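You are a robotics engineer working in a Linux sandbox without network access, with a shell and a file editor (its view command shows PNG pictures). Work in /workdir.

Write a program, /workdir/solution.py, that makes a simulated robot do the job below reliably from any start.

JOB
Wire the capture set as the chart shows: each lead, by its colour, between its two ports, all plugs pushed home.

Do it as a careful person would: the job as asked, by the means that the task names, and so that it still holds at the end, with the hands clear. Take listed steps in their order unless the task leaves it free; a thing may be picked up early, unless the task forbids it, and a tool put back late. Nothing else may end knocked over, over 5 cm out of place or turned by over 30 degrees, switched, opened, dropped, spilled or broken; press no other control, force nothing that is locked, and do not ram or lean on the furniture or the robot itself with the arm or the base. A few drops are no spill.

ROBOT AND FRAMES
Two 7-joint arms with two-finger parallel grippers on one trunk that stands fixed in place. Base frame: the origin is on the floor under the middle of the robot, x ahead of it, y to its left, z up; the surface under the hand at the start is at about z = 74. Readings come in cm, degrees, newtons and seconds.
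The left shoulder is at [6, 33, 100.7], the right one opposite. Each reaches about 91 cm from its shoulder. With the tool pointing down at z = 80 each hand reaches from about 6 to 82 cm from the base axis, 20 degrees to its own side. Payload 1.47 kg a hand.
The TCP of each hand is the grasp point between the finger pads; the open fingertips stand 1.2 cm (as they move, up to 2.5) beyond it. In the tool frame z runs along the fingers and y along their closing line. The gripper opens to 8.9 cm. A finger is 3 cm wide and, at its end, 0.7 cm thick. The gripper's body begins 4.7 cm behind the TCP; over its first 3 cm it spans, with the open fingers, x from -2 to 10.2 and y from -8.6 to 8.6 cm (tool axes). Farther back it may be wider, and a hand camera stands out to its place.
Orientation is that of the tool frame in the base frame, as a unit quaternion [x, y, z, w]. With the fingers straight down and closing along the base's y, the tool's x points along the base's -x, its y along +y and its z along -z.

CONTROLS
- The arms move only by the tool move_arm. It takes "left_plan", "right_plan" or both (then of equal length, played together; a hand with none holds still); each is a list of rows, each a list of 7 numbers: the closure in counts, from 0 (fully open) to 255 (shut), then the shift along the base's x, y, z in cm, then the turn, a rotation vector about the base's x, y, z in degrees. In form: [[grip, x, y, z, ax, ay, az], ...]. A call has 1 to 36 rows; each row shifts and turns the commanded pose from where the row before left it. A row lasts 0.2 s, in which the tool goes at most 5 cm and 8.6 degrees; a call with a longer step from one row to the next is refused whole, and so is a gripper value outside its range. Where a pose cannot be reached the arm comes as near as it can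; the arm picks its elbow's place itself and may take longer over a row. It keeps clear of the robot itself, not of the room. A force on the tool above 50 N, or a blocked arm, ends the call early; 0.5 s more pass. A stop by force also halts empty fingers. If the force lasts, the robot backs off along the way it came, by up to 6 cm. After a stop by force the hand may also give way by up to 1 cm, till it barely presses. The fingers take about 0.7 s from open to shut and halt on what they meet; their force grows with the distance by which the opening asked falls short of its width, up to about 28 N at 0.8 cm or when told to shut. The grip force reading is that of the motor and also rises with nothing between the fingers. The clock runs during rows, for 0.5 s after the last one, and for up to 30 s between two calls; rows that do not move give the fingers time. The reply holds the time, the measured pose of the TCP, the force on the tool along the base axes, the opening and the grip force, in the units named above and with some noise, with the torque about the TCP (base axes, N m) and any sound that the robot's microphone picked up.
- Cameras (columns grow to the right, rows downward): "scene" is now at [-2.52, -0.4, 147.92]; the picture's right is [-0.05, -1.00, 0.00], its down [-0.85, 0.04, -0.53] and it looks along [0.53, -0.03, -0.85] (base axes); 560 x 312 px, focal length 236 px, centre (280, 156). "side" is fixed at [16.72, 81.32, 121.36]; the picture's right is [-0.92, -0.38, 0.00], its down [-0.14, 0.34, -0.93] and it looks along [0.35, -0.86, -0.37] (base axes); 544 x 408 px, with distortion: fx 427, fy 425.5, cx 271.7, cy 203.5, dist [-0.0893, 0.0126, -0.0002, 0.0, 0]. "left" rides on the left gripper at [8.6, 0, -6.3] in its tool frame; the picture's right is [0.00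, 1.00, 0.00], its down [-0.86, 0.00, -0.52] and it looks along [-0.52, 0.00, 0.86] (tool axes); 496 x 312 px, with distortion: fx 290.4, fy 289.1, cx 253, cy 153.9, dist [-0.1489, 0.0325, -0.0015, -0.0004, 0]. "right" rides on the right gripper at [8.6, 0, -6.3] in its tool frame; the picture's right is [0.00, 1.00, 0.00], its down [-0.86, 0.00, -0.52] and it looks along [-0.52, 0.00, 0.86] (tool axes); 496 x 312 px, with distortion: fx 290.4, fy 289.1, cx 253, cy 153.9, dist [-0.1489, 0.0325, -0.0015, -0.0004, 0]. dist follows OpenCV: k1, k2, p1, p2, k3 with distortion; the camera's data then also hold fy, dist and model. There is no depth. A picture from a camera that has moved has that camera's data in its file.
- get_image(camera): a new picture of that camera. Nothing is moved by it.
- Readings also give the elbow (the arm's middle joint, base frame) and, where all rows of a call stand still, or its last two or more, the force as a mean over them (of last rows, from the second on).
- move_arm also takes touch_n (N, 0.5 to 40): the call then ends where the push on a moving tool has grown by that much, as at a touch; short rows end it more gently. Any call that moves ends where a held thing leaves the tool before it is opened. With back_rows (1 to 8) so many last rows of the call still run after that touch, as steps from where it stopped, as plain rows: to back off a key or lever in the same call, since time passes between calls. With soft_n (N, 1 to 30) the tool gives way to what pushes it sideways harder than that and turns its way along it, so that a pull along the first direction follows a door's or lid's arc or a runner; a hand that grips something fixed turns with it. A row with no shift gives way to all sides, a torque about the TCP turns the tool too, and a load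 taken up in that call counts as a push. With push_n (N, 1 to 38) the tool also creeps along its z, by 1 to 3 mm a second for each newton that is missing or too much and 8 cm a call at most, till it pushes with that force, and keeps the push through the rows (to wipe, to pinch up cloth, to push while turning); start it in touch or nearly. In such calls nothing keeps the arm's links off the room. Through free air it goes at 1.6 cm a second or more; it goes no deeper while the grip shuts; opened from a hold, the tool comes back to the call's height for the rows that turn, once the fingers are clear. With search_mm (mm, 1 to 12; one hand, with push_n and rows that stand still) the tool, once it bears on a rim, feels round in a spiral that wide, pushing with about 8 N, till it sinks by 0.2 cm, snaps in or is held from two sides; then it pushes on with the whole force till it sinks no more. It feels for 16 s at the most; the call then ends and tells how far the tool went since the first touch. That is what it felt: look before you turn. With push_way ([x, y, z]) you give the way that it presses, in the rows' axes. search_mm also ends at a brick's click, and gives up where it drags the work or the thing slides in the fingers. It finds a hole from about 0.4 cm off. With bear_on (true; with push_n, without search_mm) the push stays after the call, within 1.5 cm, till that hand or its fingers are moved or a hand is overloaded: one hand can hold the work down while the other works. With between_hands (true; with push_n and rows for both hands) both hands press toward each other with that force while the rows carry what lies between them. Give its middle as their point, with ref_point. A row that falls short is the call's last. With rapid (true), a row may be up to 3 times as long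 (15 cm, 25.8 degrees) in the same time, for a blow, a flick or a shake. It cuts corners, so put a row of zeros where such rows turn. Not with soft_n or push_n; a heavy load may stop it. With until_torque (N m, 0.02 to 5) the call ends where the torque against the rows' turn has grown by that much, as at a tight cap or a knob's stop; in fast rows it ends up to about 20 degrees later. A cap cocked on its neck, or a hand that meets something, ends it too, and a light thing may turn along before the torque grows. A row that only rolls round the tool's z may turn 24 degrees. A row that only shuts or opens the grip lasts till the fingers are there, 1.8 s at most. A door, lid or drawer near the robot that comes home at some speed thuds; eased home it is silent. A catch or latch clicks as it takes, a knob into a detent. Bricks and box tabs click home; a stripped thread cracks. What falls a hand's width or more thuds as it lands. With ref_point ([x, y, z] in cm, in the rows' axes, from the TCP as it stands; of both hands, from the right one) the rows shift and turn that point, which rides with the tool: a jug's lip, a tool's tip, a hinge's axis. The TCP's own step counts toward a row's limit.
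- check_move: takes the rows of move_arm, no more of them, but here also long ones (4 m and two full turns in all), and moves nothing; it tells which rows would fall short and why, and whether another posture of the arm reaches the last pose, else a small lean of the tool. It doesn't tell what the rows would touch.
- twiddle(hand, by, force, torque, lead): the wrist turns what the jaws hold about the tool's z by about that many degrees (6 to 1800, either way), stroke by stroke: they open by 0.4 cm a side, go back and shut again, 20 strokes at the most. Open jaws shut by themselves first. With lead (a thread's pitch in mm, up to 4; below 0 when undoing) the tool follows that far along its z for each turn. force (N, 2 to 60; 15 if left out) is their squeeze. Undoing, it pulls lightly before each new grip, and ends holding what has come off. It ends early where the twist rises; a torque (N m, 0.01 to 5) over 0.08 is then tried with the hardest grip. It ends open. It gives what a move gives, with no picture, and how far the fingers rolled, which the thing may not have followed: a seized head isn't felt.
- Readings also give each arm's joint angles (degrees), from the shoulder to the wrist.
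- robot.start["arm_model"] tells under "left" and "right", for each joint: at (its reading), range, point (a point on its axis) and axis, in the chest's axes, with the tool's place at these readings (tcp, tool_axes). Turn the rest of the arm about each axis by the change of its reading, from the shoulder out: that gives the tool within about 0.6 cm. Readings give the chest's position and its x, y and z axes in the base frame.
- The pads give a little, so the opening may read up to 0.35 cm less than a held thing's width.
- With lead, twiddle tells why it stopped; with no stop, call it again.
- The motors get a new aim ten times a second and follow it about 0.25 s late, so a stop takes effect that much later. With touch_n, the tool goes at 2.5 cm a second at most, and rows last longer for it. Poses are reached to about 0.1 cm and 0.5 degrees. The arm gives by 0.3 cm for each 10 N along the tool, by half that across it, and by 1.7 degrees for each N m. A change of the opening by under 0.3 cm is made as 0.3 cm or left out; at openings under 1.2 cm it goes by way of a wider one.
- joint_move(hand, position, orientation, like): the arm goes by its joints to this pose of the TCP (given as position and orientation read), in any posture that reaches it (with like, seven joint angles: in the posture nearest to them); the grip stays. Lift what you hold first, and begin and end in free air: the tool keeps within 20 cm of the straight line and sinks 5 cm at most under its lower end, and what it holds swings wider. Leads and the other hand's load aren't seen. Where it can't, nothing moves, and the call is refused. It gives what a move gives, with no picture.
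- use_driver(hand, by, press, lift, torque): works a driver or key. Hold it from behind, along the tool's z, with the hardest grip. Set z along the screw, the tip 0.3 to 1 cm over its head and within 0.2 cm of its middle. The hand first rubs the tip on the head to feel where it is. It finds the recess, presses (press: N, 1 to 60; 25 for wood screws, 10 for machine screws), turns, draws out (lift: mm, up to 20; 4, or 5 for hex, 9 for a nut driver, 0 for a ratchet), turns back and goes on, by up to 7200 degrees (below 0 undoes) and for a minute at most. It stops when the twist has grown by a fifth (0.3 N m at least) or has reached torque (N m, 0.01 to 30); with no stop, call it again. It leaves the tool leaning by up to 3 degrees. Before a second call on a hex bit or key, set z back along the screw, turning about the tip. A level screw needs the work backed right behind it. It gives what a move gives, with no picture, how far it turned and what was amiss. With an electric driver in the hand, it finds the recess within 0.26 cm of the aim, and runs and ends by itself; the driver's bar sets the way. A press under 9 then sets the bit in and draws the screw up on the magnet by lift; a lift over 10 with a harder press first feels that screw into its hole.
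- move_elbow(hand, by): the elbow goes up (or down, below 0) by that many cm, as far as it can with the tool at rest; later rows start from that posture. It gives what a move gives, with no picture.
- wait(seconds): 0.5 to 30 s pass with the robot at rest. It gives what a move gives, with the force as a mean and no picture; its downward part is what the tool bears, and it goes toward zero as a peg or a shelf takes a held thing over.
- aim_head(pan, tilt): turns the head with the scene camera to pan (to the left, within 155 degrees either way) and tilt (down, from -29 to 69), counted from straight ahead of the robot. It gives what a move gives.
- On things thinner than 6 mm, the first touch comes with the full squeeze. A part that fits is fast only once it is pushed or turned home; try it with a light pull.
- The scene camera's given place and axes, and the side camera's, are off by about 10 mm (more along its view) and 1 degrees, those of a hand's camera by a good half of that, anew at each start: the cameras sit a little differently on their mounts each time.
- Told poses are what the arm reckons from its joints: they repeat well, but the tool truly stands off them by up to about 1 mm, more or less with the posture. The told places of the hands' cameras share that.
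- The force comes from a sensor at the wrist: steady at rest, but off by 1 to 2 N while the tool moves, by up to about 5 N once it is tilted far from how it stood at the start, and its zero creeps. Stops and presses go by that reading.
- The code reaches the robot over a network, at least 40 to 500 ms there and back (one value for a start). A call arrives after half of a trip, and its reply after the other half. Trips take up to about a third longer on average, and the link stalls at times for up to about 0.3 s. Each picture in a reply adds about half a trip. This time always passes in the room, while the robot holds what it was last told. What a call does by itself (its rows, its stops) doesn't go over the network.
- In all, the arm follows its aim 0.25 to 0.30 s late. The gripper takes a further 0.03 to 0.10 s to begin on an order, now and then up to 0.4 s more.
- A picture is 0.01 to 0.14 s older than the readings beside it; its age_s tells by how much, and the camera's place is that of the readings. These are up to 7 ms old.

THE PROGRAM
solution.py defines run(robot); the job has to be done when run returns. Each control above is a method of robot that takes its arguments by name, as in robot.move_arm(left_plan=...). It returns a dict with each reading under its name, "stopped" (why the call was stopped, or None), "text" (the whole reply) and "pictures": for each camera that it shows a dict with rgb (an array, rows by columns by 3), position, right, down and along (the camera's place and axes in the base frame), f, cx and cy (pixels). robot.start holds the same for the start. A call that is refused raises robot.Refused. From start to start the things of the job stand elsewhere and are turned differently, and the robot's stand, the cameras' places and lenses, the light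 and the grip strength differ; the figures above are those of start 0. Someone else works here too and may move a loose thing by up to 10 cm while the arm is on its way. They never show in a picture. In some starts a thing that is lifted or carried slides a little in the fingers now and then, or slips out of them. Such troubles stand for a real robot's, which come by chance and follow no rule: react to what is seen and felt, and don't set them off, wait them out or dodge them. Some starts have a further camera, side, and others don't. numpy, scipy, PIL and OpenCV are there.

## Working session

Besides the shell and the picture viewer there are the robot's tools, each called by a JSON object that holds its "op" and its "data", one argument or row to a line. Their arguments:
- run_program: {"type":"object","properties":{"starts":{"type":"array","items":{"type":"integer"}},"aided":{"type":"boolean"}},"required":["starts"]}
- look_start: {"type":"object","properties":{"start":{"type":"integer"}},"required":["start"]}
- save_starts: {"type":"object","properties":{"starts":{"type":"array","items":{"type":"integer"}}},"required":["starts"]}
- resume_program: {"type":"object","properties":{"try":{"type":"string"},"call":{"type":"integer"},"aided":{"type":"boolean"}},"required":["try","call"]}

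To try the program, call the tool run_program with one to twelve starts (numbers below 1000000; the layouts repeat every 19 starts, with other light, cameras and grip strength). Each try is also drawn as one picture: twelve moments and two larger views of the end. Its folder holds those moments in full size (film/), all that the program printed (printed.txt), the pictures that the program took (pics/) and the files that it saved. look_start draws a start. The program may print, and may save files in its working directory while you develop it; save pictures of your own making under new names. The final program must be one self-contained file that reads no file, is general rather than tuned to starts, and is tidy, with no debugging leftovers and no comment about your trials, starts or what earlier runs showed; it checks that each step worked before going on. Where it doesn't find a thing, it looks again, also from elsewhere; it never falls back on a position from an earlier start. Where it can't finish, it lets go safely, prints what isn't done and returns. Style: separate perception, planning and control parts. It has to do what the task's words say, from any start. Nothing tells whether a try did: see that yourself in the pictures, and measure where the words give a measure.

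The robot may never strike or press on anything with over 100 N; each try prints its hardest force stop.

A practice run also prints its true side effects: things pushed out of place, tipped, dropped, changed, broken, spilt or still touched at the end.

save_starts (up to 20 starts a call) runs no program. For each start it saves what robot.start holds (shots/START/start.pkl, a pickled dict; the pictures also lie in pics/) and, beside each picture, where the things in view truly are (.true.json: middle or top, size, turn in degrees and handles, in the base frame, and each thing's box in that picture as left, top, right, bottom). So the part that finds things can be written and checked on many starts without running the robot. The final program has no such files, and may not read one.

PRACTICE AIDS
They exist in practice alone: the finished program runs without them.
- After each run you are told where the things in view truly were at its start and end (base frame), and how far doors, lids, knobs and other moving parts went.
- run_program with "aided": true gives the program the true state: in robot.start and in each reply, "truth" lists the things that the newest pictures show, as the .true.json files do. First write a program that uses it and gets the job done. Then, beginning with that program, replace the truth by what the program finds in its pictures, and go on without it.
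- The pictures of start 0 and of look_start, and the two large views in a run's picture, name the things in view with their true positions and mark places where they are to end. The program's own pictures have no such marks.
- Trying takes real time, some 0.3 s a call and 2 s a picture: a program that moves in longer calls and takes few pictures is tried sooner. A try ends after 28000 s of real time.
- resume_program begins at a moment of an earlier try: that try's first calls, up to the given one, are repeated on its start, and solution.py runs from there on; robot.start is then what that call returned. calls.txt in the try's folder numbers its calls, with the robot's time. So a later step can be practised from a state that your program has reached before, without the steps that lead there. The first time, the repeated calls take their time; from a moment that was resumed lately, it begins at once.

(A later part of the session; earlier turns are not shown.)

{"op": "run_program", "data": {
  "starts": [2052,2054,2056,2057,2059,2060,2062,2063,2064,2066,2068,2070]
}}

```text
start 2052: the program ran to its end; ended at 904 s after 497 calls; force stops 0; side effects: none; picture: runs/040_start2052/film.png
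truly, at the start (base frame, cm): orange lead middle [36.4, 4.2, 74.3]; orange plug middle [47.9, 4.0, 74.5], turned -103.0 degrees; orange plug middle [46.8, -0.7, 74.5], turned -103.0 degrees; blue lead middle [32.0, -12.0, 74.3]; blue plug middle [43.1, -8.8, 74.6], turned -86.0 degrees; blue plug middle [43.4, -13.5, 74.6], turned -86.0 degrees; yellow lead middle [33.7, 20.9, 74.3]; yellow plug middle [45.0, 23.3, 74.6], turned -90.0 degrees; yellow plug middle [45.0, 18.5, 74.6], turned -90.0 degrees; green lead middle [43.9, 14.5, 74.5]; green plug middle [52.0, 22.0, 74.6], turned -103.0 degrees; green plug middle [51.0, 17.3, 74.6], turned -101.0 degrees; lens brush middle [37.0, 34.0, 78.4], turned -90.0 degrees; small spray bottle middle [44.0, 34.5, 79.3], turned -90.0 degrees; red scrap tray middle [45.0, -24.5, 75.0], turned -90.0 degrees; worn stick module middle [56.0, -25.0, 76.0], turned -90.0 degrees
truly, at the end (base frame, cm): orange lead middle [43.0, 23.2, 75.7]; orange plug middle [53.9, 28.4, 77.2], turned -90.0 degrees; orange plug middle [53.9, 17.5, 77.2], turned -90.0 degrees; blue lead middle [42.9, 18.5, 75.6]; blue plug middle [53.9, 23.6, 77.2], turned -90.0 degrees; blue plug middle [53.9, 13.3, 77.2], turned -90.0 degrees; yellow lead middle [43.1, 2.4, 75.6]; yellow plug middle [53.9, 9.1, 77.2], turned -90.0 degrees; yellow plug middle [54.0, -4.3, 77.2], turned -90.0 degrees; green lead middle [48.8, -8.4, 75.8]; green plug middle [54.2, -14.5, 77.2], turned -90.0 degrees; green plug middle [54.2, 4.9, 77.2], turned -90.0 degrees
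Done: all plugs were seen home in their ports.
end 904.0 497

start 2054: the program ran to its end; ended at 913 s after 532 calls; force stops 0; side effects: none; picture: runs/040_start2054/film.png
truly, at the start (base frame, cm): orange lead middle [26.6, -4.3, 74.3]; orange plug middle [37.8, -6.9, 74.5], turned -115.0 degrees; orange plug middle [35.7, -11.2, 74.5], turned -115.0 degrees; blue lead middle [30.4, -26.8, 74.3]; blue plug middle [39.3, -19.5, 74.6], turned -62.0 degrees; blue plug middle [41.5, -23.7, 74.6], turned -62.0 degrees; yellow lead middle [28.7, 12.7, 74.3]; yellow plug middle [38.4, 19.0, 74.6], turned -69.0 degrees; yellow plug middle [40.1, 14.5, 74.6], turned -69.0 degrees; green lead middle [35.0, -6.5, 74.4]; green plug middle [46.5, -8.7, 74.6], turned -112.0 degrees; green plug middle [44.7, -13.2, 74.6], turned -112.0 degrees; small spray bottle middle [39.0, 24.5, 79.3], turned -90.0 degrees; lens brush middle [32.0, 24.0, 78.4], turned -90.0 degrees; wiring chart middle [75.3, -0.2, 92.8], turned -97.0 degrees; caddy middle [54.5, 37.2, 75.4], turned -90.0 degrees
truly, at the end (base frame, cm): orange lead middle [37.9, 13.0, 75.8]; orange plug middle [48.9, 18.4, 77.2], turned -89.0 degrees; orange plug middle [49.0, 7.5, 77.2], turned -90.0 degrees; blue lead middle [37.9, 8.6, 75.6]; blue plug middle [48.9, 13.6, 77.2], turned -90.0 degrees; blue plug middle [48.9, 3.3, 77.2], turned -90.0 degrees; yellow lead middle [38.1, -7.5, 75.6]; yellow plug middle [48.9, -0.9, 77.2], turned -90.0 degrees; yellow plug middle [48.9, -14.3, 77.2], turned -90.0 degrees; green lead middle [38.8, -14.8, 75.9]; green plug middle [49.2, -5.1, 77.2], turned -90.0 degrees; green plug middle [49.2, -24.5, 77.2], turned -90.0 degrees
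Done: all plugs were seen home in their ports.
end 913.1 532

start 2056: the program ran to its end; ended at 878 s after 486 calls; force stops 0; side effects: none; picture: runs/040_start2056/film.png
truly, at the start (base frame, cm): orange lead middle [32.5, 10.8, 74.3]; orange plug middle [43.5, 7.4, 74.5], turned -119.0 degrees; orange plug middle [41.2, 3.2, 74.5], turned -119.0 degrees; blue lead middle [36.3, -2.5, 74.3]; blue plug middle [47.1, 1.6, 74.6], turned -82.0 degrees; blue plug middle [47.8, -3.2, 74.6], turned -82.0 degrees; yellow lead middle [24.2, 26.0, 74.3]; yellow plug middle [35.8, 26.6, 74.6], turned -99.0 degrees; yellow plug middle [35.0, 21.9, 74.6], turned -99.0 degrees; green lead middle [35.7, 18.4, 74.6]; green plug middle [47.0, 21.3, 74.6], turned -87.0 degrees; green plug middle [47.2, 16.6, 74.6], turned -87.0 degrees; small spray bottle middle [39.0, 39.5, 79.3], turned -90.0 degrees; lens brush middle [32.0, 39.0, 78.4], turned -90.0 degrees; caddy middle [54.5, 52.2, 75.4], turned -90.0 degrees; duster middle [31.4, 54.3, 76.1], its own corners [[23.3, 59.2, 74.3], [30.2, 53.6, 74.1], [27.3, 49.5, 76.2], [39.2, 65.3, 74.1]], 28% lying open
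truly, at the end (base frame, cm): orange lead middle [38.0, 27.9, 75.7]; orange plug middle [49.0, 33.4, 77.2], turned -90.0 degrees; orange plug middle [48.9, 22.5, 77.2], turned -90.0 degrees; blue lead middle [37.9, 23.6, 75.7]; blue plug middle [48.9, 28.6, 77.1], turned -90.0 degrees; blue plug middle [48.9, 18.3, 77.2], turned -90.0 degrees; yellow lead middle [38.7, 9.9, 76.0]; yellow plug middle [48.8, 14.2, 77.2], turned -93.0 degrees; yellow plug middle [48.9, 0.7, 77.2], turned -90.0 degrees; green lead middle [38.8, 0.3, 75.8]; green plug middle [49.2, 9.9, 77.2], turned -90.0 degrees; green plug middle [49.2, -9.5, 77.2], turned -90.0 degrees
Done: all plugs were seen home in their ports.
end 878.2 486

start 2057: the program ran to its end; ended at 1055 s after 585 calls; force stops 0; side effects: none; picture: runs/040_start2057/film.png
truly, at the start (base frame, cm): orange lead middle [30.1, 0.5, 74.3]; orange plug middle [38.2, 8.7, 74.5], turned -57.0 degrees; orange plug middle [40.8, 4.6, 74.5], turned -57.0 degrees; blue lead middle [30.1, -8.4, 74.3]; blue plug middle [41.6, -6.5, 74.6], turned -91.0 degrees; blue plug middle [41.2, -11.2, 74.6], turned -97.0 degrees; yellow lead middle [31.0, 34.9, 74.3]; yellow plug middle [42.5, 33.8, 74.6], turned -107.0 degrees; yellow plug middle [41.1, 29.2, 74.6], turned -107.0 degrees; green lead middle [34.4, 16.4, 74.3]; green plug middle [43.9, 23.3, 74.6], turned -66.0 degrees; green plug middle [45.9, 19.0, 74.6], turned -66.0 degrees; small spray bottle middle [39.0, 39.5, 79.3], turned -90.0 degrees; lens brush middle [32.0, 39.0, 78.4], turned -90.0 degrees; red scrap tray middle [40.0, -19.5, 75.0], turned -90.0 degrees; worn stick module middle [51.0, -20.0, 76.0], turned -90.0 degrees
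truly, at the end (base frame, cm): orange lead middle [38.0, 28.1, 75.7]; orange plug middle [48.9, 33.4, 77.2], turned -90.0 degrees; orange plug middle [48.9, 22.5, 77.2], turned -90.0 degrees; blue lead middle [37.9, 23.6, 75.8]; blue plug middle [48.9, 28.6, 77.2], turned -90.0 degrees; blue plug middle [48.9, 18.3, 77.2], turned -90.0 degrees; yellow lead middle [38.1, 7.7, 75.5]; yellow plug middle [48.9, 14.1, 77.2], turned -90.0 degrees; yellow plug middle [48.9, 0.7, 77.1], turned -90.0 degrees; green lead middle [38.9, 0.1, 75.6]; green plug middle [49.2, 9.9, 77.2], turned -90.0 degrees; green plug middle [49.2, -9.5, 77.2], turned -90.0 degrees
Setback: the fingers met something beside the plug.
Done: all plugs were seen home in their ports.
end 1054.8 585

start 2059: the program ran to its end; ended at 1066 s after 531 calls; force stops 0; side effects: none; picture: runs/040_start2059/film.png
truly, at the start (base frame, cm): orange lead middle [43.9, 3.7, 74.3]; orange plug middle [54.5, 8.4, 74.5], turned -78.0 degrees; orange plug middle [55.4, 3.7, 74.5], turned -78.0 degrees; blue lead middle [42.5, -6.6, 74.3]; blue plug middle [53.8, -4.5, 74.6], turned -92.0 degrees; blue plug middle [53.7, -9.3, 74.6], turned -92.0 degrees; yellow lead middle [33.3, 18.7, 74.3]; yellow plug middle [44.3, 22.2, 74.6], turned -85.0 degrees; yellow plug middle [44.7, 17.4, 74.6], turned -85.0 degrees; green lead middle [43.0, 20.2, 74.8]; green plug middle [54.1, 23.3, 74.6], turned -86.0 degrees; green plug middle [54.5, 18.5, 74.6], turned -86.0 degrees; lens brush middle [42.0, 39.0, 78.4], turned -90.0 degrees; small spray bottle middle [49.0, 39.5, 79.3], turned -90.0 degrees; red scrap tray middle [50.0, -19.5, 75.0], turned -90.0 degrees; worn stick module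 middle [61.0, -20.0, 76.0], turned -90.0 degrees
truly, at the end (base frame, cm): orange lead middle [48.0, 28.1, 75.6]; orange plug middle [58.9, 33.4, 77.1], turned -90.0 degrees; orange plug middle [58.9, 22.5, 77.2], turned -91.0 degrees; blue lead middle [47.9, 23.6, 75.8]; blue plug middle [58.9, 28.6, 77.2], turned -90.0 degrees; blue plug middle [58.9, 18.3, 77.2], turned -90.0 degrees; yellow lead middle [48.1, 7.8, 75.7]; yellow plug middle [58.9, 14.1, 77.2], turned -90.0 degrees; yellow plug middle [58.9, 0.7, 77.2], turned -90.0 degrees; green lead middle [48.9, 0.2, 75.8]; green plug middle [59.2, 9.9, 77.2], turned -90.0 degrees; green plug middle [59.2, -9.5, 77.2], turned -90.0 degrees
Setback: there is no steady place to take the cable.
Done: all plugs were seen home in their ports.
end 1065.7 531

start 2060: the program ran to its end; ended at 893 s after 480 calls; force stops 0; side effects: none; picture: runs/040_start2060/film.png
truly, at the start (base frame, cm): orange lead middle [35.4, -1.8, 74.4]; orange plug middle [46.1, -6.1, 74.5], turned -124.0 degrees; orange plug middle [43.4, -10.1, 74.5], turned -125.0 degrees; blue lead middle [26.1, -12.9, 74.3]; blue plug middle [37.5, -14.8, 74.6], turned -111.0 degrees; blue plug middle [35.7, -19.2, 74.6], turned -111.0 degrees; yellow lead middle [32.2, 13.0, 74.5]; yellow plug middle [43.2, 17.3, 74.6], turned -79.0 degrees; yellow plug middle [43.5, 12.5, 74.6], turned -79.0 degrees; green lead middle [28.7, 6.3, 74.4]; green plug middle [40.2, 5.3, 74.6], turned -109.0 degrees; green plug middle [39.4, 0.5, 74.6], turned -103.0 degrees; small spray bottle middle [39.0, 24.5, 79.3], turned -90.0 degrees; lens brush middle [32.0, 24.0, 78.4], turned -90.0 degrees; red scrap tray middle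 [40.0, -34.5, 75.0], turned -90.0 degrees; worn stick module middle [51.0, -35.0, 76.0], turned -90.0 degrees
truly, at the end (base frame, cm): orange lead middle [38.0, 12.6, 75.9]; orange plug middle [48.9, 18.4, 77.2], turned -90.0 degrees; orange plug middle [48.9, 7.5, 77.2], turned -90.0 degrees; blue lead middle [37.9, 8.3, 75.8]; blue plug middle [48.9, 13.6, 77.2], turned -90.0 degrees; blue plug middle [48.9, 3.3, 77.2], turned -90.0 degrees; yellow lead middle [38.1, -7.5, 75.7]; yellow plug middle [48.9, -0.9, 77.2], turned -90.0 degrees; yellow plug middle [48.9, -14.3, 77.2], turned -91.0 degrees; green lead middle [38.8, -14.6, 75.8]; green plug middle [49.2, -5.1, 77.2], turned -90.0 degrees; green plug middle [49.2, -24.5, 77.2], turned -90.0 degrees
Done: all plugs were seen home in their ports.
end 893.0 480

start 2062: the program ran to its end; ended at 836 s after 547 calls; force stops 0; side effects: none; picture: runs/040_start2062/film.png
truly, at the start (base frame, cm): orange lead middle [24.1, -1.2, 74.3]; orange plug middle [35.1, 2.2, 74.5], turned -85.0 degrees; orange plug middle [35.5, -2.6, 74.5], turned -85.0 degrees; blue lead middle [27.3, -24.3, 74.3]; blue plug middle [36.8, -17.8, 74.6], turned -67.0 degrees; blue plug middle [38.6, -22.2, 74.6], turned -67.0 degrees; yellow lead middle [32.9, 19.9, 74.3]; yellow plug middle [44.6, 18.5, 74.6], turned -114.0 degrees; yellow plug middle [42.6, 14.1, 74.6], turned -114.0 degrees; green lead middle [36.0, -0.4, 74.5]; green plug middle [47.7, -0.8, 74.6], turned -106.0 degrees; green plug middle [46.4, -5.5, 74.6], turned -106.0 degrees; small spray bottle middle [39.0, 24.5, 79.3], turned -90.0 degrees; lens brush middle [32.0, 24.0, 78.4], turned -90.0 degrees; caddy middle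 [54.5, 37.2, 75.4], turned -90.0 degrees; duster middle [31.4, 39.3, 76.1], its own corners [[23.3, 44.2, 74.3], [30.1, 38.7, 74.1], [27.3, 34.5, 76.2], [39.2, 50.3, 74.1]], 28% lying open
truly, at the end (base frame, cm): orange lead middle [38.0, 13.0, 75.8]; orange plug middle [48.9, 18.4, 77.2], turned -90.0 degrees; orange plug middle [48.9, 7.5, 77.2], turned -90.0 degrees; blue lead middle [37.9, 8.6, 75.6]; blue plug middle [48.9, 13.6, 77.2], turned -90.0 degrees; blue plug middle [48.9, 3.3, 77.2], turned -90.0 degrees; yellow lead middle [38.2, -8.1, 75.5]; yellow plug middle [48.9, -0.9, 77.1], turned -90.0 degrees; yellow plug middle [49.0, -14.3, 77.2], turned -90.0 degrees; green lead middle [38.9, -14.9, 75.5]; green plug middle [49.2, -5.1, 77.2], turned -90.0 degrees; green plug middle [49.2, -24.5, 77.2], turned -90.0 degrees
Setback: the plug does not go into its port.
Done: all plugs were seen home in their ports.
end 836.0 547

start 2063: the program ran to its end; ended at 1141 s after 667 calls; force stops 0; side effects: none; picture: runs/040_start2063/film.png
truly, at the start (base frame, cm): orange lead middle [37.5, -7.5, 74.3]; orange plug middle [48.8, -9.6, 74.5], turned -113.0 degrees; orange plug middle [46.9, -14.0, 74.5], turned -113.0 degrees; blue lead middle [43.1, -28.2, 74.3]; blue plug middle [54.6, -27.1, 74.6], turned -96.0 degrees; blue plug middle [54.0, -31.8, 74.6], turned -96.0 degrees; yellow lead middle [34.6, 3.2, 74.3]; yellow plug middle [45.2, 7.8, 74.6], turned -79.0 degrees; yellow plug middle [46.1, 3.1, 74.6], turned -79.0 degrees; green lead middle [51.0, -9.8, 74.7]; green plug middle [55.1, -12.8, 74.6], turned -82.0 degrees; green plug middle [55.8, -17.6, 74.6], turned -82.0 degrees; lens brush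 middle [42.0, 19.0, 78.4], turned -90.0 degrees; small spray bottle middle [49.0, 19.5, 79.3], turned -90.0 degrees; red scrap tray middle [50.0, -39.5, 75.0], turned -90.0 degrees; duster middle [41.4, 34.3, 76.1], its own corners [[33.3, 39.2, 74.3], [40.1, 33.7, 74.1], [37.3, 29.5, 76.2], [49.2, 45.3, 74.1]], 28% lying open
truly, at the end (base frame, cm): orange lead middle [48.0, 8.1, 75.7]; orange plug middle [58.9, 13.4, 77.2], turned -90.0 degrees; orange plug middle [58.9, 2.5, 77.2], turned -90.0 degrees; blue lead middle [47.9, 3.5, 75.6]; blue plug middle [58.9, 8.6, 77.2], turned -90.0 degrees; blue plug middle [58.9, -1.7, 77.2], turned -90.0 degrees; yellow lead middle [48.1, -12.4, 75.6]; yellow plug middle [58.9, -5.9, 77.2], turned -90.0 degrees; yellow plug middle [59.0, -19.3, 77.2], turned -90.0 degrees; green lead middle [49.8, -18.4, 75.9]; green plug middle [59.2, -10.1, 77.2], turned -90.0 degrees; green plug middle [59.2, -29.5, 77.2], turned -90.0 degrees
Setback: the left hand did not get where it was sent: stopped in row 4 (left hand): the force on the tool changed by as much as was asked; the commanded pose now lies on the row's line, as far along as the tool got.
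Setback: the left hand did not get where it was sent: stopped in row 13 (left hand): the force on the tool changed by as much as was asked; the commanded pose now lies on the row's line, as far along as the tool got.
Setback: the left hand did not get where it was sent: stopped in row 12 (left hand): the force on the tool changed by as much as was asked; the commanded pose now lies on the row's line, as far along as the tool got.
Done: all plugs were seen home in their ports.
end 1140.7 667

start 2064: the program ran to its end; ended at 963 s after 530 calls; force stops 0; side effects: none; picture: runs/040_start2064/film.png
truly, at the start (base frame, cm): orange lead middle [34.1, -1.6, 74.4]; orange plug middle [43.0, 4.1, 74.5], turned -77.0 degrees; orange plug middle [46.2, 0.6, 74.5], turned -74.0 degrees; blue lead middle [33.5, -6.9, 74.4]; blue plug middle [44.7, -10.2, 74.6], turned -122.0 degrees; blue plug middle [42.2, -14.4, 74.6], turned -117.0 degrees; yellow lead middle [33.3, 17.3, 74.3]; yellow plug middle [43.7, 22.7, 74.6], turned -71.0 degrees; yellow plug middle [44.5, 18.5, 74.6], turned -74.0 degrees; green lead middle [32.6, 11.7, 74.4]; green plug middle [44.2, 11.2, 74.6], turned -102.0 degrees; green plug middle [43.7, 8.3, 74.6], turned -97.0 degrees; small spray bottle middle [39.0, 34.5, 79.3], turned -90.0 degrees; lens brush middle [32.0, 34.0, 78.4], turned -90.0 degrees; red scrap tray middle [40.0, -24.5, 75.0], turned -90.0 degrees; worn stick module middle [51.0, -25.0, 76.0], turned -90.0 degrees
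truly, at the end (base frame, cm): orange lead middle [38.0, 23.1, 75.8]; orange plug middle [48.9, 28.4, 77.2], turned -90.0 degrees; orange plug middle [48.9, 17.5, 77.2], turned -90.0 degrees; blue lead middle [37.9, 18.6, 75.6]; blue plug middle [48.9, 23.6, 77.2], turned -90.0 degrees; blue plug middle [48.9, 13.3, 77.2], turned -90.0 degrees; yellow lead middle [38.1, 2.6, 75.6]; yellow plug middle [48.9, 9.1, 77.2], turned -90.0 degrees; yellow plug middle [48.9, -4.2, 77.2], turned -92.0 degrees; green lead middle [38.8, -4.9, 75.9]; green plug middle [49.2, 4.9, 77.2], turned -90.0 degrees; green plug middle [49.2, -14.5, 77.2], turned -90.0 degrees
Done: all plugs were seen home in their ports.
end 962.5 530

start 2066: the program ran to its end; ended at 859 s after 503 calls; force stops 0; side effects: none; picture: runs/040_start2066/film.png
truly, at the start (base frame, cm): orange lead middle [31.2, -7.7, 74.4]; orange plug middle [42.7, -3.6, 74.5], turned -84.0 degrees; orange plug middle [41.9, -8.7, 74.6], turned -76.0 degrees; blue lead middle [32.3, -11.0, 74.3]; blue plug middle [43.4, -14.3, 74.6], turned -117.0 degrees; blue plug middle [40.9, -18.7, 74.6], turned -122.0 degrees; yellow lead middle [30.7, 13.2, 74.3]; yellow plug middle [39.3, 20.9, 74.6], turned -60.0 degrees; yellow plug middle [41.7, 16.7, 74.6], turned -60.0 degrees; green lead middle [37.5, 11.7, 75.0]; green plug middle [47.8, 16.0, 74.6], turned -114.0 degrees; green plug middle [45.8, 11.7, 74.6], turned -114.0 degrees; small spray bottle middle [39.0, 29.5, 79.3], turned -90.0 degrees; lens brush middle [32.0, 29.0, 78.4], turned -90.0 degrees; worn stick module middle [51.0, -30.0, 76.0], turned -90.0 degrees; pink parts holder middle [51.0, -30.0, 74.5], turned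 -90.0 degrees
truly, at the end (base frame, cm): orange lead middle [38.0, 18.0, 75.7]; orange plug middle [48.9, 23.4, 77.2], turned -90.0 degrees; orange plug middle [48.9, 12.5, 77.2], turned -90.0 degrees; blue lead middle [37.9, 13.6, 75.8]; blue plug middle [48.9, 18.6, 77.2], turned -90.0 degrees; blue plug middle [48.9, 8.3, 77.2], turned -90.0 degrees; yellow lead middle [38.2, -2.5, 75.6]; yellow plug middle [48.9, 4.1, 77.2], turned -90.0 degrees; yellow plug middle [49.0, -9.3, 77.2], turned -90.0 degrees; green lead middle [42.8, -10.5, 75.8]; green plug middle [49.2, -19.5, 77.2], turned -90.0 degrees; green plug middle [49.2, -0.1, 77.2], turned -90.0 degrees
Done: all plugs were seen home in their ports.
end 858.6 503

start 2068: the program ran to its end; ended at 909 s after 490 calls; force stops 0; side effects: none; picture: runs/040_start2068/film.png
truly, at the start (base frame, cm): orange lead middle [41.5, -3.5, 74.3]; orange plug middle [52.5, -0.1, 74.5], turned -85.0 degrees; orange plug middle [52.9, -4.9, 74.5], turned -85.0 degrees; blue lead middle [39.2, -13.8, 74.3]; blue plug middle [49.7, -9.0, 74.6], turned -78.0 degrees; blue plug middle [50.8, -13.7, 74.6], turned -78.0 degrees; yellow lead middle [41.7, 11.2, 74.8]; yellow plug middle [49.7, 19.3, 74.6], turned -58.0 degrees; yellow plug middle [52.3, 15.3, 74.6], turned -58.0 degrees; green lead middle [34.3, 12.9, 74.3]; green plug middle [45.9, 10.6, 74.6], turned -113.0 degrees; green plug middle [44.0, 6.2, 74.6], turned -113.0 degrees; small spray bottle middle [44.0, 29.5, 79.3], turned -90.0 degrees; lens brush middle [37.0, 29.0, 78.4], turned -90.0 degrees; duster middle [36.4, 44.3, 76.1], its own corners [[28.3, 49.2, 74.3], [35.1, 43.7, 74.1], [32.3, 39.5, 76.2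], [44.2, 55.3, 74.1]], 28% lying open; caddy middle [59.5, 42.2, 75.4], turned -90.0 degrees
truly, at the end (base frame, cm): orange lead middle [43.0, 18.1, 75.6]; orange plug middle [53.9, 23.4, 77.2], turned -90.0 degrees; orange plug middle [53.9, 12.5, 77.2], turned -90.0 degrees; blue lead middle [42.9, 13.5, 75.8]; blue plug middle [53.9, 18.6, 77.2], turned -90.0 degrees; blue plug middle [53.9, 8.3, 77.2], turned -90.0 degrees; yellow lead middle [43.2, -2.9, 75.9]; yellow plug middle [53.9, 4.1, 77.1], turned -90.0 degrees; yellow plug middle [53.9, -9.3, 77.2], turned -90.0 degrees; green lead middle [43.9, -9.8, 75.5]; green plug middle [54.2, -0.1, 77.2], turned -90.0 degrees; green plug middle [54.2, -19.5, 77.2], turned -90.0 degrees
Done: all plugs were seen home in their ports.
end 908.9 490

start 2070: the program ran to its end; ended at 986 s after 556 calls; force stops 0; side effects: none; picture: runs/040_start2070/film.png
truly, at the start (base frame, cm): orange lead middle [45.1, 8.8, 74.8]; orange plug middle [55.8, 5.0, 74.5], turned -122.0 degrees; orange plug middle [53.3, 0.9, 74.5], turned -122.0 degrees; blue lead middle [34.8, -4.4, 74.3]; blue plug middle [46.4, -4.8, 74.6], turned -104.0 degrees; blue plug middle [45.2, -9.5, 74.6], turned -104.0 degrees; yellow lead middle [40.2, 16.0, 74.4]; yellow plug middle [48.9, 23.7, 74.6], turned -62.0 degrees; yellow plug middle [51.2, 19.6, 74.6], turned -62.0 degrees; green lead middle [39.2, 12.3, 74.4]; green plug middle [50.7, 13.5, 74.6], turned -95.0 degrees; green plug middle [50.8, 10.0, 74.6], turned -90.0 degrees; red scrap tray middle [50.0, -24.5, 75.0], turned -90.0 degrees; worn stick module middle [61.0, -25.0, 76.0], turned -90.0 degrees; lens brush middle [42.0,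 34.0, 78.4], turned -90.0 degrees; pink parts holder middle [61.0, -25.0, 74.5], turned -90.0 degrees
truly, at the end (base frame, cm): orange lead middle [48.0, 23.1, 76.2]; orange plug middle [58.9, 28.4, 77.2], turned -90.0 degrees; orange plug middle [58.9, 17.5, 77.2], turned -90.0 degrees; blue lead middle [47.9, 18.6, 75.5]; blue plug middle [58.9, 23.6, 77.2], turned -90.0 degrees; blue plug middle [58.9, 13.3, 77.1], turned -90.0 degrees; yellow lead middle [50.9, 3.7, 76.1]; yellow plug middle [58.9, 9.1, 77.1], turned -90.0 degrees; yellow plug middle [58.9, -4.3, 77.2], turned -90.0 degrees; green lead middle [48.9, -4.3, 75.7]; green plug middle [59.2, 4.9, 77.2], turned -90.0 degrees; green plug middle [59.2, -14.5, 77.2], turned -91.0 degrees
Done: all plugs were seen home in their ports.
end 986.4 556
```

```bash
cd /workdir && cp -r src src_040 && cat exp/brief.sh && cat runs/040_start2063/notes.txt | cut -c1-260 | head -120
```

```text
#!/bin/sh
# brief notes of a run: $1 run, $2 first call, $3 last call
awk -v a=${2:-0} -v b=${3:-99999} '$1>=a && $1<=b' /workdir/runs/$1/notes.txt | grep -E "==|!!|STOP|REFUSED|search|Trace|Error|cross|HEARD" | grep -v "HEARD snap" | cut -c1-4,12-150
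   6    9.3 mount right [ 0.25 -0.12  0.49 -0.4  -0.54 -0.15] 0.58
  47   74.1 face 60.16 table 73.93 z 77.15 y [ 13.34   8.54   2.44  -1.76  -5.96 -10.16 -19.36 -29.56]
  51   77.2 survey o:[[46, -14, -24], [48, -9, -24]] b:[[54, -27, -6], [54, -32, -12]] y:[[46, 3, 12], [45, 8, 12]] g:[[54, -13, 6], [55, -18, 6]]
  55   82.4 cross ('green', 'orange') {('green', 'orange')}
  55   82.4 10.71 1226 y@37,-37,-90 b@32,4,0 G B o@32,-2,0 O y@32,-12,0 Y
  55   82.4 == MOVE y@37,-37,-90
  59   91.3 pinch right [27.83  0.8  74.23] 118.58 2.20 0.75 0.14
  63  100.6 down [ 0.07 -0.05  0.07]
  65  102.6 gap 0.28
  77  133.7 survey o:[[47, -14, -18], [48, -9, -24]] b:[[54, -27, -6], [54, -32, -6]] y:[[40, -54, -96], [33, -54, -96]] g:[[55, -17, 12], [55, -13, 12]]
  77  133.7 9.96 665 b@32,4,0 G B o@32,-2,0 O y@32,-12,0 Y
  77  133.7 == MOVE b@32,4,0
  80  142.9 pinch right [ 35.81 -27.46  74.23] -97.91 2.20 0.00 -0.15
  83  151.5 down [ 0.09 -0.01  0.1 ]
  85  153.5 gap 0.28
  97  180.4 survey o:[[47, -14, -24], [48, -9, -24]] b:[[50, 1, 0], [49, 9, 0]] y:[[40, -54, -96], [33, -54, -96]] g:[[55, -18, 6], [55, -13, 12]]
  97  180.4 8.85 559 B G o@32,-2,0 O y@32,-12,0 Y
  97  180.4 == PLUG blue [50.1  1. ] 0 -> -1.8
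 103  195.4 stereo -13 0.00
 103  195.4 fit right [50.19  0.82 74.53] -0.17 0.00 [ 0.09 -0.18  0.  ]
 106  203.0 gap 2.12 -0.03
 111  211.3 tilt 0.50 [57.88 -1.76 79.29]
 113  213.7    step [-0.97 -1.73 79.3 ] [ 0.  0. -0.] False
 114  214.9    step [-0.76 -1.71 79.27] [-3. -0.  1.] False
 115  216.3    step [-0.66 -1.72 79.29] [-8. -1.  2.] False
 116  217.5    step [-0.48 -1.75 79.31] [-11.  -1.   1.] False
 117  218.7    step [-0.37 -1.75 79.31] [-15.  -2.   3.] False
 118  219.9 HEARD snap
 118  219.9    step [ 0.03 -1.77 79.34] [-11.   0.  -1.] True
 119  221.1    eased [-1.  0. -1.]
 119  221.1 felt [ 0.   -0.01  0.01] [0. 0. 0.]
 122  224.5 seat 0.06 -0.05 0.37 0.00
 128  233.9 survey o:[[47, -14, -24], [48, -9, -24]] b:[[60, -2, 0], [50, 10, 36]] y:[[40, -54, -96], [33, -54, -96]] g:[[54, -13, 6], [55, -18, 6]]
 128  233.9 == PLUG blue [50.2  9.8] 36 -> 8.5
 134  244.7 stereo 0 0.00
 134  244.7 fit right [50.11  9.57 74.53] 35.88 0.01 [-0.09 -0.23  0.  ]
 137  251.4 gap 2.12 0.00
 142  260.2 tilt 0.50 [57.88  8.54 79.32]
 144  262.6    step [-1.    8.57 79.27] [-0. -0.  0.] False
 145  263.8    step [-0.85  8.62 79.28] [-3. -1.  1.] False
 146  265.0    step [-0.76  8.6  79.28] [-7. -2.  2.] False
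 147  266.2    step [-0.6   8.57 79.32] [-10.  -2.   2.] False
 148  267.4    step [-0.52  8.59 79.31] [-14.  -2.   2.] False
 149  268.6 HEARD snap
 149  268.6    step [-0.05  8.56 79.34] [-11.  -0.  -0.] True
 150  269.8    eased [-1.  1. -1.]
 150  269.8 felt [-0.09  0.02 -0.02] [0. 0. 0.]
 153  273.2 seat 0.07 -0.03 0.06 0.00
 159  282.9 survey o:[[47, -14, -24], [48, -9, -24]] y:[[40, -54, -96], [33, -54, -96]] g:[[55, -18, 6], [51, -13, -174]]
 159  282.9 32.87 533 o~-16,-4 o@32,4,0 G o@32,-2,0 O y@32,-12,0 Y
 159  282.9 == MOVE o~-16,-4
 162  289.6 pinch right [30.57 -5.15 74.23] 250.39 2.20 0.25 -0.05
 166  300.2 down [0.1  0.03 0.12]
 168  302.2 gap 0.32
 180  316.0 survey o:[[42, -13, -24], [46, -7, -36]] y:[[40, -54, -96], [33, -54, -96]] g:[[55, -18, 6], [51, -13, -168]]
 180  316.0 27.79 232 G o@32,-2,0 O y@32,-12,0 Y
 180  316.0 == PLUG green [ 55.3 -17.6] 6 -> -29.6
 186  327.9 stereo 9 0.00
 186  327.9 fit right [ 55.21 -17.74  74.53] 7.97 0.00 [-0.09 -0.14  0.  ]
 189  335.2 gap 1.20 -0.01
 194  344.0 tilt 0.50 [ 57.88 -29.56  79.31]
 196  346.4    step [ -1.5  -29.57  79.35] [ 0.  0. -0.] False
 197  347.6    step [ -1.23 -29.56  79.27] [-2.  0. -0.] False
 198  348.8    step [ -1.08 -29.55  79.29] [-5. -0.  1.] False
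 199  350.1    step [ -0.73 -29.53  79.29] [-5. -0.  1.] False
 200  351.3    step [ -0.61 -29.55  79.29] [-12.  -0.   4.] False
 201  352.5    step [ -0.5  -29.55  79.33] [-15.   0.   3.] False
 202  353.7 HEARD snap
 202  353.7    step [ -0.1  -29.56  79.33] [-12.  -0.  -1.] True
 203  354.9    eased [-1.  0. -1.]
 203  354.9 felt [-0.13  0.01 -0.05] [0. 0. 0.]
 206  358.3 seat 0.12 -0.01 0.14 0.00
 212  368.1 survey o:[[42, -13, -24], [45, -7, -42]] y:[[40, -54, -96], [33, -54, -96]] g:[[55, -15, 108], [60, -31, -6]]
 212  368.1 == PLUG green [ 55.4 -15.2] 108 -> -10.2
 217  377.0 mount left [ 0.51 -0.44 -0.01 -0.52  0.12 -0.19] -0.01
 223  385.5 stereo 13 0.00
 223  385.5 fit left [ 55.4  -15.09  74.53] 105.84 0.03 [-0.    0.11  0.  ]
 226  392.9 gap 1.20 0.02
 230  397.7 !! Setback: the left hand did not get where it was sent: stopped in row 4 (left hand): the force on the tool changed by as much as was asked; the commanded pose now lies on the row's line, as far along as the tool got.
 239  408.7 survey o:[[45, -7, -42], [41, -13, -24]] y:[[40, -54, -96], [33, -54, -90]] g:[[60, -30, 0], [55, -15, 108]]
 239  408.7 == PLUG green [ 55.4 -15.1] 108 -> -10.2
 245  417.1 stereo 13 0.00
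 245  417.1 fit left [ 55.46 -15.11  74.53] 106.56 0.03 [ 0.06 -0.01  0.  ]
 246  420.9 !! Setback: the left hand did not get where it was sent: stopped in row 13 (left hand): the force on the tool changed by as much as was asked; the commanded pose now lies on the row's line, as far along as the tool got.
 250  425.4 extra 5 17.55
 255  431.2 survey o:[[45, -7, -36], [42, -13, -30]] y:[[40, -54, -96], [33, -54, -90]] g:[[60, -30, 0], [55, -15, 108]]
 255  431.2 == PLUG green [ 55.4 -15.2] 108 -> -10.2
 261  439.3 stereo 13 0.00
 261  439.3 fit left [ 55.49 -15.08  74.53] 106.33 0.03 [0.09 0.12 0.  ]
 262  442.9 !! Setback: the left hand did not get where it was sent: stopped in row 12 (left hand): the force on the tool changed by as much as was asked; the commanded pose now lies on the row's line, as far along as the tool got.
 266  447.2 extra 5 15.40
 271  453.0 survey o:[[45, -7, -36], [41, -13, -24]] y:[[40, -54, -96], [32, -54, -96]] g:[[60, -30, 0], [55, -15, 108]]
 271  453.0 == UNPLUG green -29.6
 276  467.6 seat 0.11 -0.02 0.11 0.01
 279  474.4 gap 1.20 0.04
 280  476.3 HEARD pop
 288  489.2 extra 15 4.63
 294  497.4 survey o:[[45, -7, -36], [42, -13, -24]] y:[[33, -54, -96], [40, -54, -96]] g:[[54, -16, 78], [43, -30, 0]]
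 297  501.4 cross ('green', 'orange') set()
 297  501.4 4.81 147 o@32,0,0 g@32,-16,0 O G y@32,-12,0 Y
 297  501.4 == MOVE o@32,0,0
 301  507.8 pinch right [28.75 -0.48 74.23] -127.66 2.20 0.00 -0.29
 305  517.2 down [0.01 0.02 0.09]
 307  519.2 gap 0.32
 319  544.1 survey o:[[49, -4, 6], [50, 5, -6]] y:[[33, -54, -96], [40, -54, -96]] g:[[54, -17, 72], [44, -30, -12]]
 319  544.1 5.42 235 g@32,-16,0 G o@32,-2,0 O y@32,-12,0 Y
 319  544.1 == MOVE g@32,-16,0
 322  551.0 pinch right [ 43.35 -14.14  74.23] 47.45 2.20 0.00 -0.21
 326  560.2 down [ 0.01 -0.02  0.09]
 328  562.2 gap 0.32
 340  586.7 survey o:[[50, 5, -6], [49, -4, 0]] y:[[33, -54, -96], [40, -54, -96]] g:[[45, -18, 90], [42, -10, 108]]
 340  586.7 5.33 233 g@32,-24,0 G O y@32,-12,0 Y
 340  586.7 == MOVE g@32,-24,0
 343  592.4 pinch right [ 31.88 -15.14  74.23] 97.68 2.20 0.00 -0.26
 346  600.6 down [0.06 0.06 0.07]
 348  602.6 gap 0.36
 360  626.8 survey o:[[49, -3, 6], [49, 6, -6]] y:[[40, -54, -96], [33, -54, -96]] g:[[46, -27, 84], [41, -15, 120]]
 360  626.8 5.01 47 O g@32,-16,0 G y@32,-12,0 Y
 360  626.8 == PLUG orange [49.4  5.6] -6 -> 13.3
 366  637.7 stereo -13 -2.54
```

```bash
cd /workdir && cat runs/040_start2056/notes.txt | cut -c1-260 | tail -70
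```

```text
 357  682.0    step [-0.4  -9.55 79.27] [-14.  -1.   3.] False
 358  683.3 HEARD snap
 358  683.3    step [ 0.03 -9.57 79.27] [-12.   1.   0.] True
 359  684.6    eased [-1.  1. -1.]
 359  684.6 felt [-0.   -0.03 -0.07] [-0.04  0.    0.  ]
 362  688.2 seat 0.01 0.03 0.39 0.00
 368  698.3 survey b:[[39, 26, -6], [39, 14, -12]]
 368  698.3 4.98 18 B
 368  698.3 == PLUG blue [38.5 26. ] -6 -> 28.5
 375  712.9 stereo -13 -2.56
 375  712.9 fit left [38.45 25.85 74.56] -5.05 0.00 [-0.05 -0.15  0.07]
 379  722.1 gap 2.11 0.16
 384  731.2 tilt 0.50 [47.79 28.52 79.45]
 386  733.7    step [-1.01 28.43 79.46] [ 0. -0.  0.] False
 387  735.0    step [-0.9  28.46 79.39] [-4. -1.  1.] False
 388  736.3    step [-0.86 28.47 79.35] [-10.  -0.   3.] False
 389  737.6    step [-0.83 28.47 79.38] [-15.   0.   2.] False
 390  738.9    eased [-3.  0.  1.]
 391  754.9 search [47.51 28.62 79.65] [-7.73 -0.55  0.75] [0.44, 0.06, 0.22] : it sank and bears again, or is held from two sides; the comm
 392  756.2    step [-0.26 28.62 79.67] [-9.  1.  5.] False
 393  757.5    step [-0.23 28.63 79.69] [-13.  -0.   4.] False
 394  758.8    step [-0.19 28.62 79.71] [-17.   0.   3.] False
 395  760.1    step [-0.15 28.63 79.73] [-22.  -0.   3.] False
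 396  761.4    eased [-3. -1. -0.]
 398  764.2 tilt -3 [47.94 28.52 79.58]
 400  766.7    step [-0.99 28.5  79.53] [0. 0. 0.] False
 401  768.0    step [-0.8  28.52 79.52] [-4. -1.  3.] False
 402  769.3    step [-0.77 28.51 79.55] [-10.   0.   4.] False
 403  770.6    step [-0.47 28.56 79.69] [-10.   2.   3.] False
 404  771.9    step [-0.37 28.57 79.73] [-14.  -1.   3.] False
 405  773.2    step [-0.34 28.59 79.74] [-19.  -0.   2.] False
 406  774.5    step [-0.31 28.58 79.75] [-22.   1.   4.] False
 407  775.7    eased [-2.  0. -1.]
 409  778.6 tilt 4 [47.65 28.52 79.31]
 411  781.1    step [-0.96 28.52 79.31] [ 0.  0. -0.] False
 412  782.4    step [-0.79 28.53 79.3 ] [-2. -1.  0.] False
 413  783.7    step [-0.64 28.56 79.28] [-8.  1.  4.] False
 414  785.0    step [-0.48 28.57 79.33] [-10.   1.   3.] False
 415  786.3    step [-0.36 28.57 79.37] [-14.  -1.   3.] False
 416  787.6 HEARD snap
 416  787.6    step [ 0.05 28.59 79.38] [-11.   0.  -0.] True
 417  788.9    eased [-1. -0. -1.]
 417  788.9 felt [-0.    0.08  0.02] [-0.01  0.    0.  ]
 420  792.4 seat 0.15 -0.00 0.03 0.00
 426  799.2 survey b:[[50, 29, 0], [39, 12, -42]]
 426  799.2 == PLUG blue [38.5 12.1] -42 -> 18.2
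 432  807.5 stereo -13 0.00
 432  807.5 fit left [38.41 12.2  74.49] -40.04 0.00 [-0.09  0.1   0.  ]
 435  814.9 gap 2.11 0.00
 440  824.4 tilt 0.50 [47.82 18.22 79.3 ]
 442  826.9    step [-0.96 18.26 79.26] [-0. -0. -0.] False
 443  828.2    step [-0.8  18.23 79.26] [-4.  1.  2.] False
 444  829.5    step [-0.7  18.26 79.27] [-8.  1.  1.] False
 445  830.8    step [-0.52 18.28 79.29] [-11.   1.   1.] False
 446  832.1    step [-0.41 18.28 79.29] [-16.   1.   3.] False
 447  833.4 HEARD snap
 447  833.4    step [-0.01 18.27 79.27] [-14.  -1.  -0.] True
 448  834.7    eased [-3. -0. -0.]
 448  834.7 felt [-0.04  0.04 -0.07] [0. 0. 0.]
 451  838.2 seat 0.11 0.00 -0.00 0.01
 451  838.2 == INSPECT
 456  843.9 seat 0.15 0.02 -0.30 0.01
 459  846.6 seat 0.15 -0.01 0.07 0.00
 464  851.9 seat 0.07 -0.03 0.25 0.02
 469  857.0 seat 0.09 -0.02 0.02 0.01
 471  858.6 seat 0.19 -0.06 -3.64 0.01
 474  861.5 seat 0.14 0.01 0.70 0.01
 479  866.8 seat 0.15 0.03 -0.49 0.02
 484  873.6 seat 0.14 0.02 0.14 0.00
 486  878.2 !! Done: all plugs were seen home in their ports.
```

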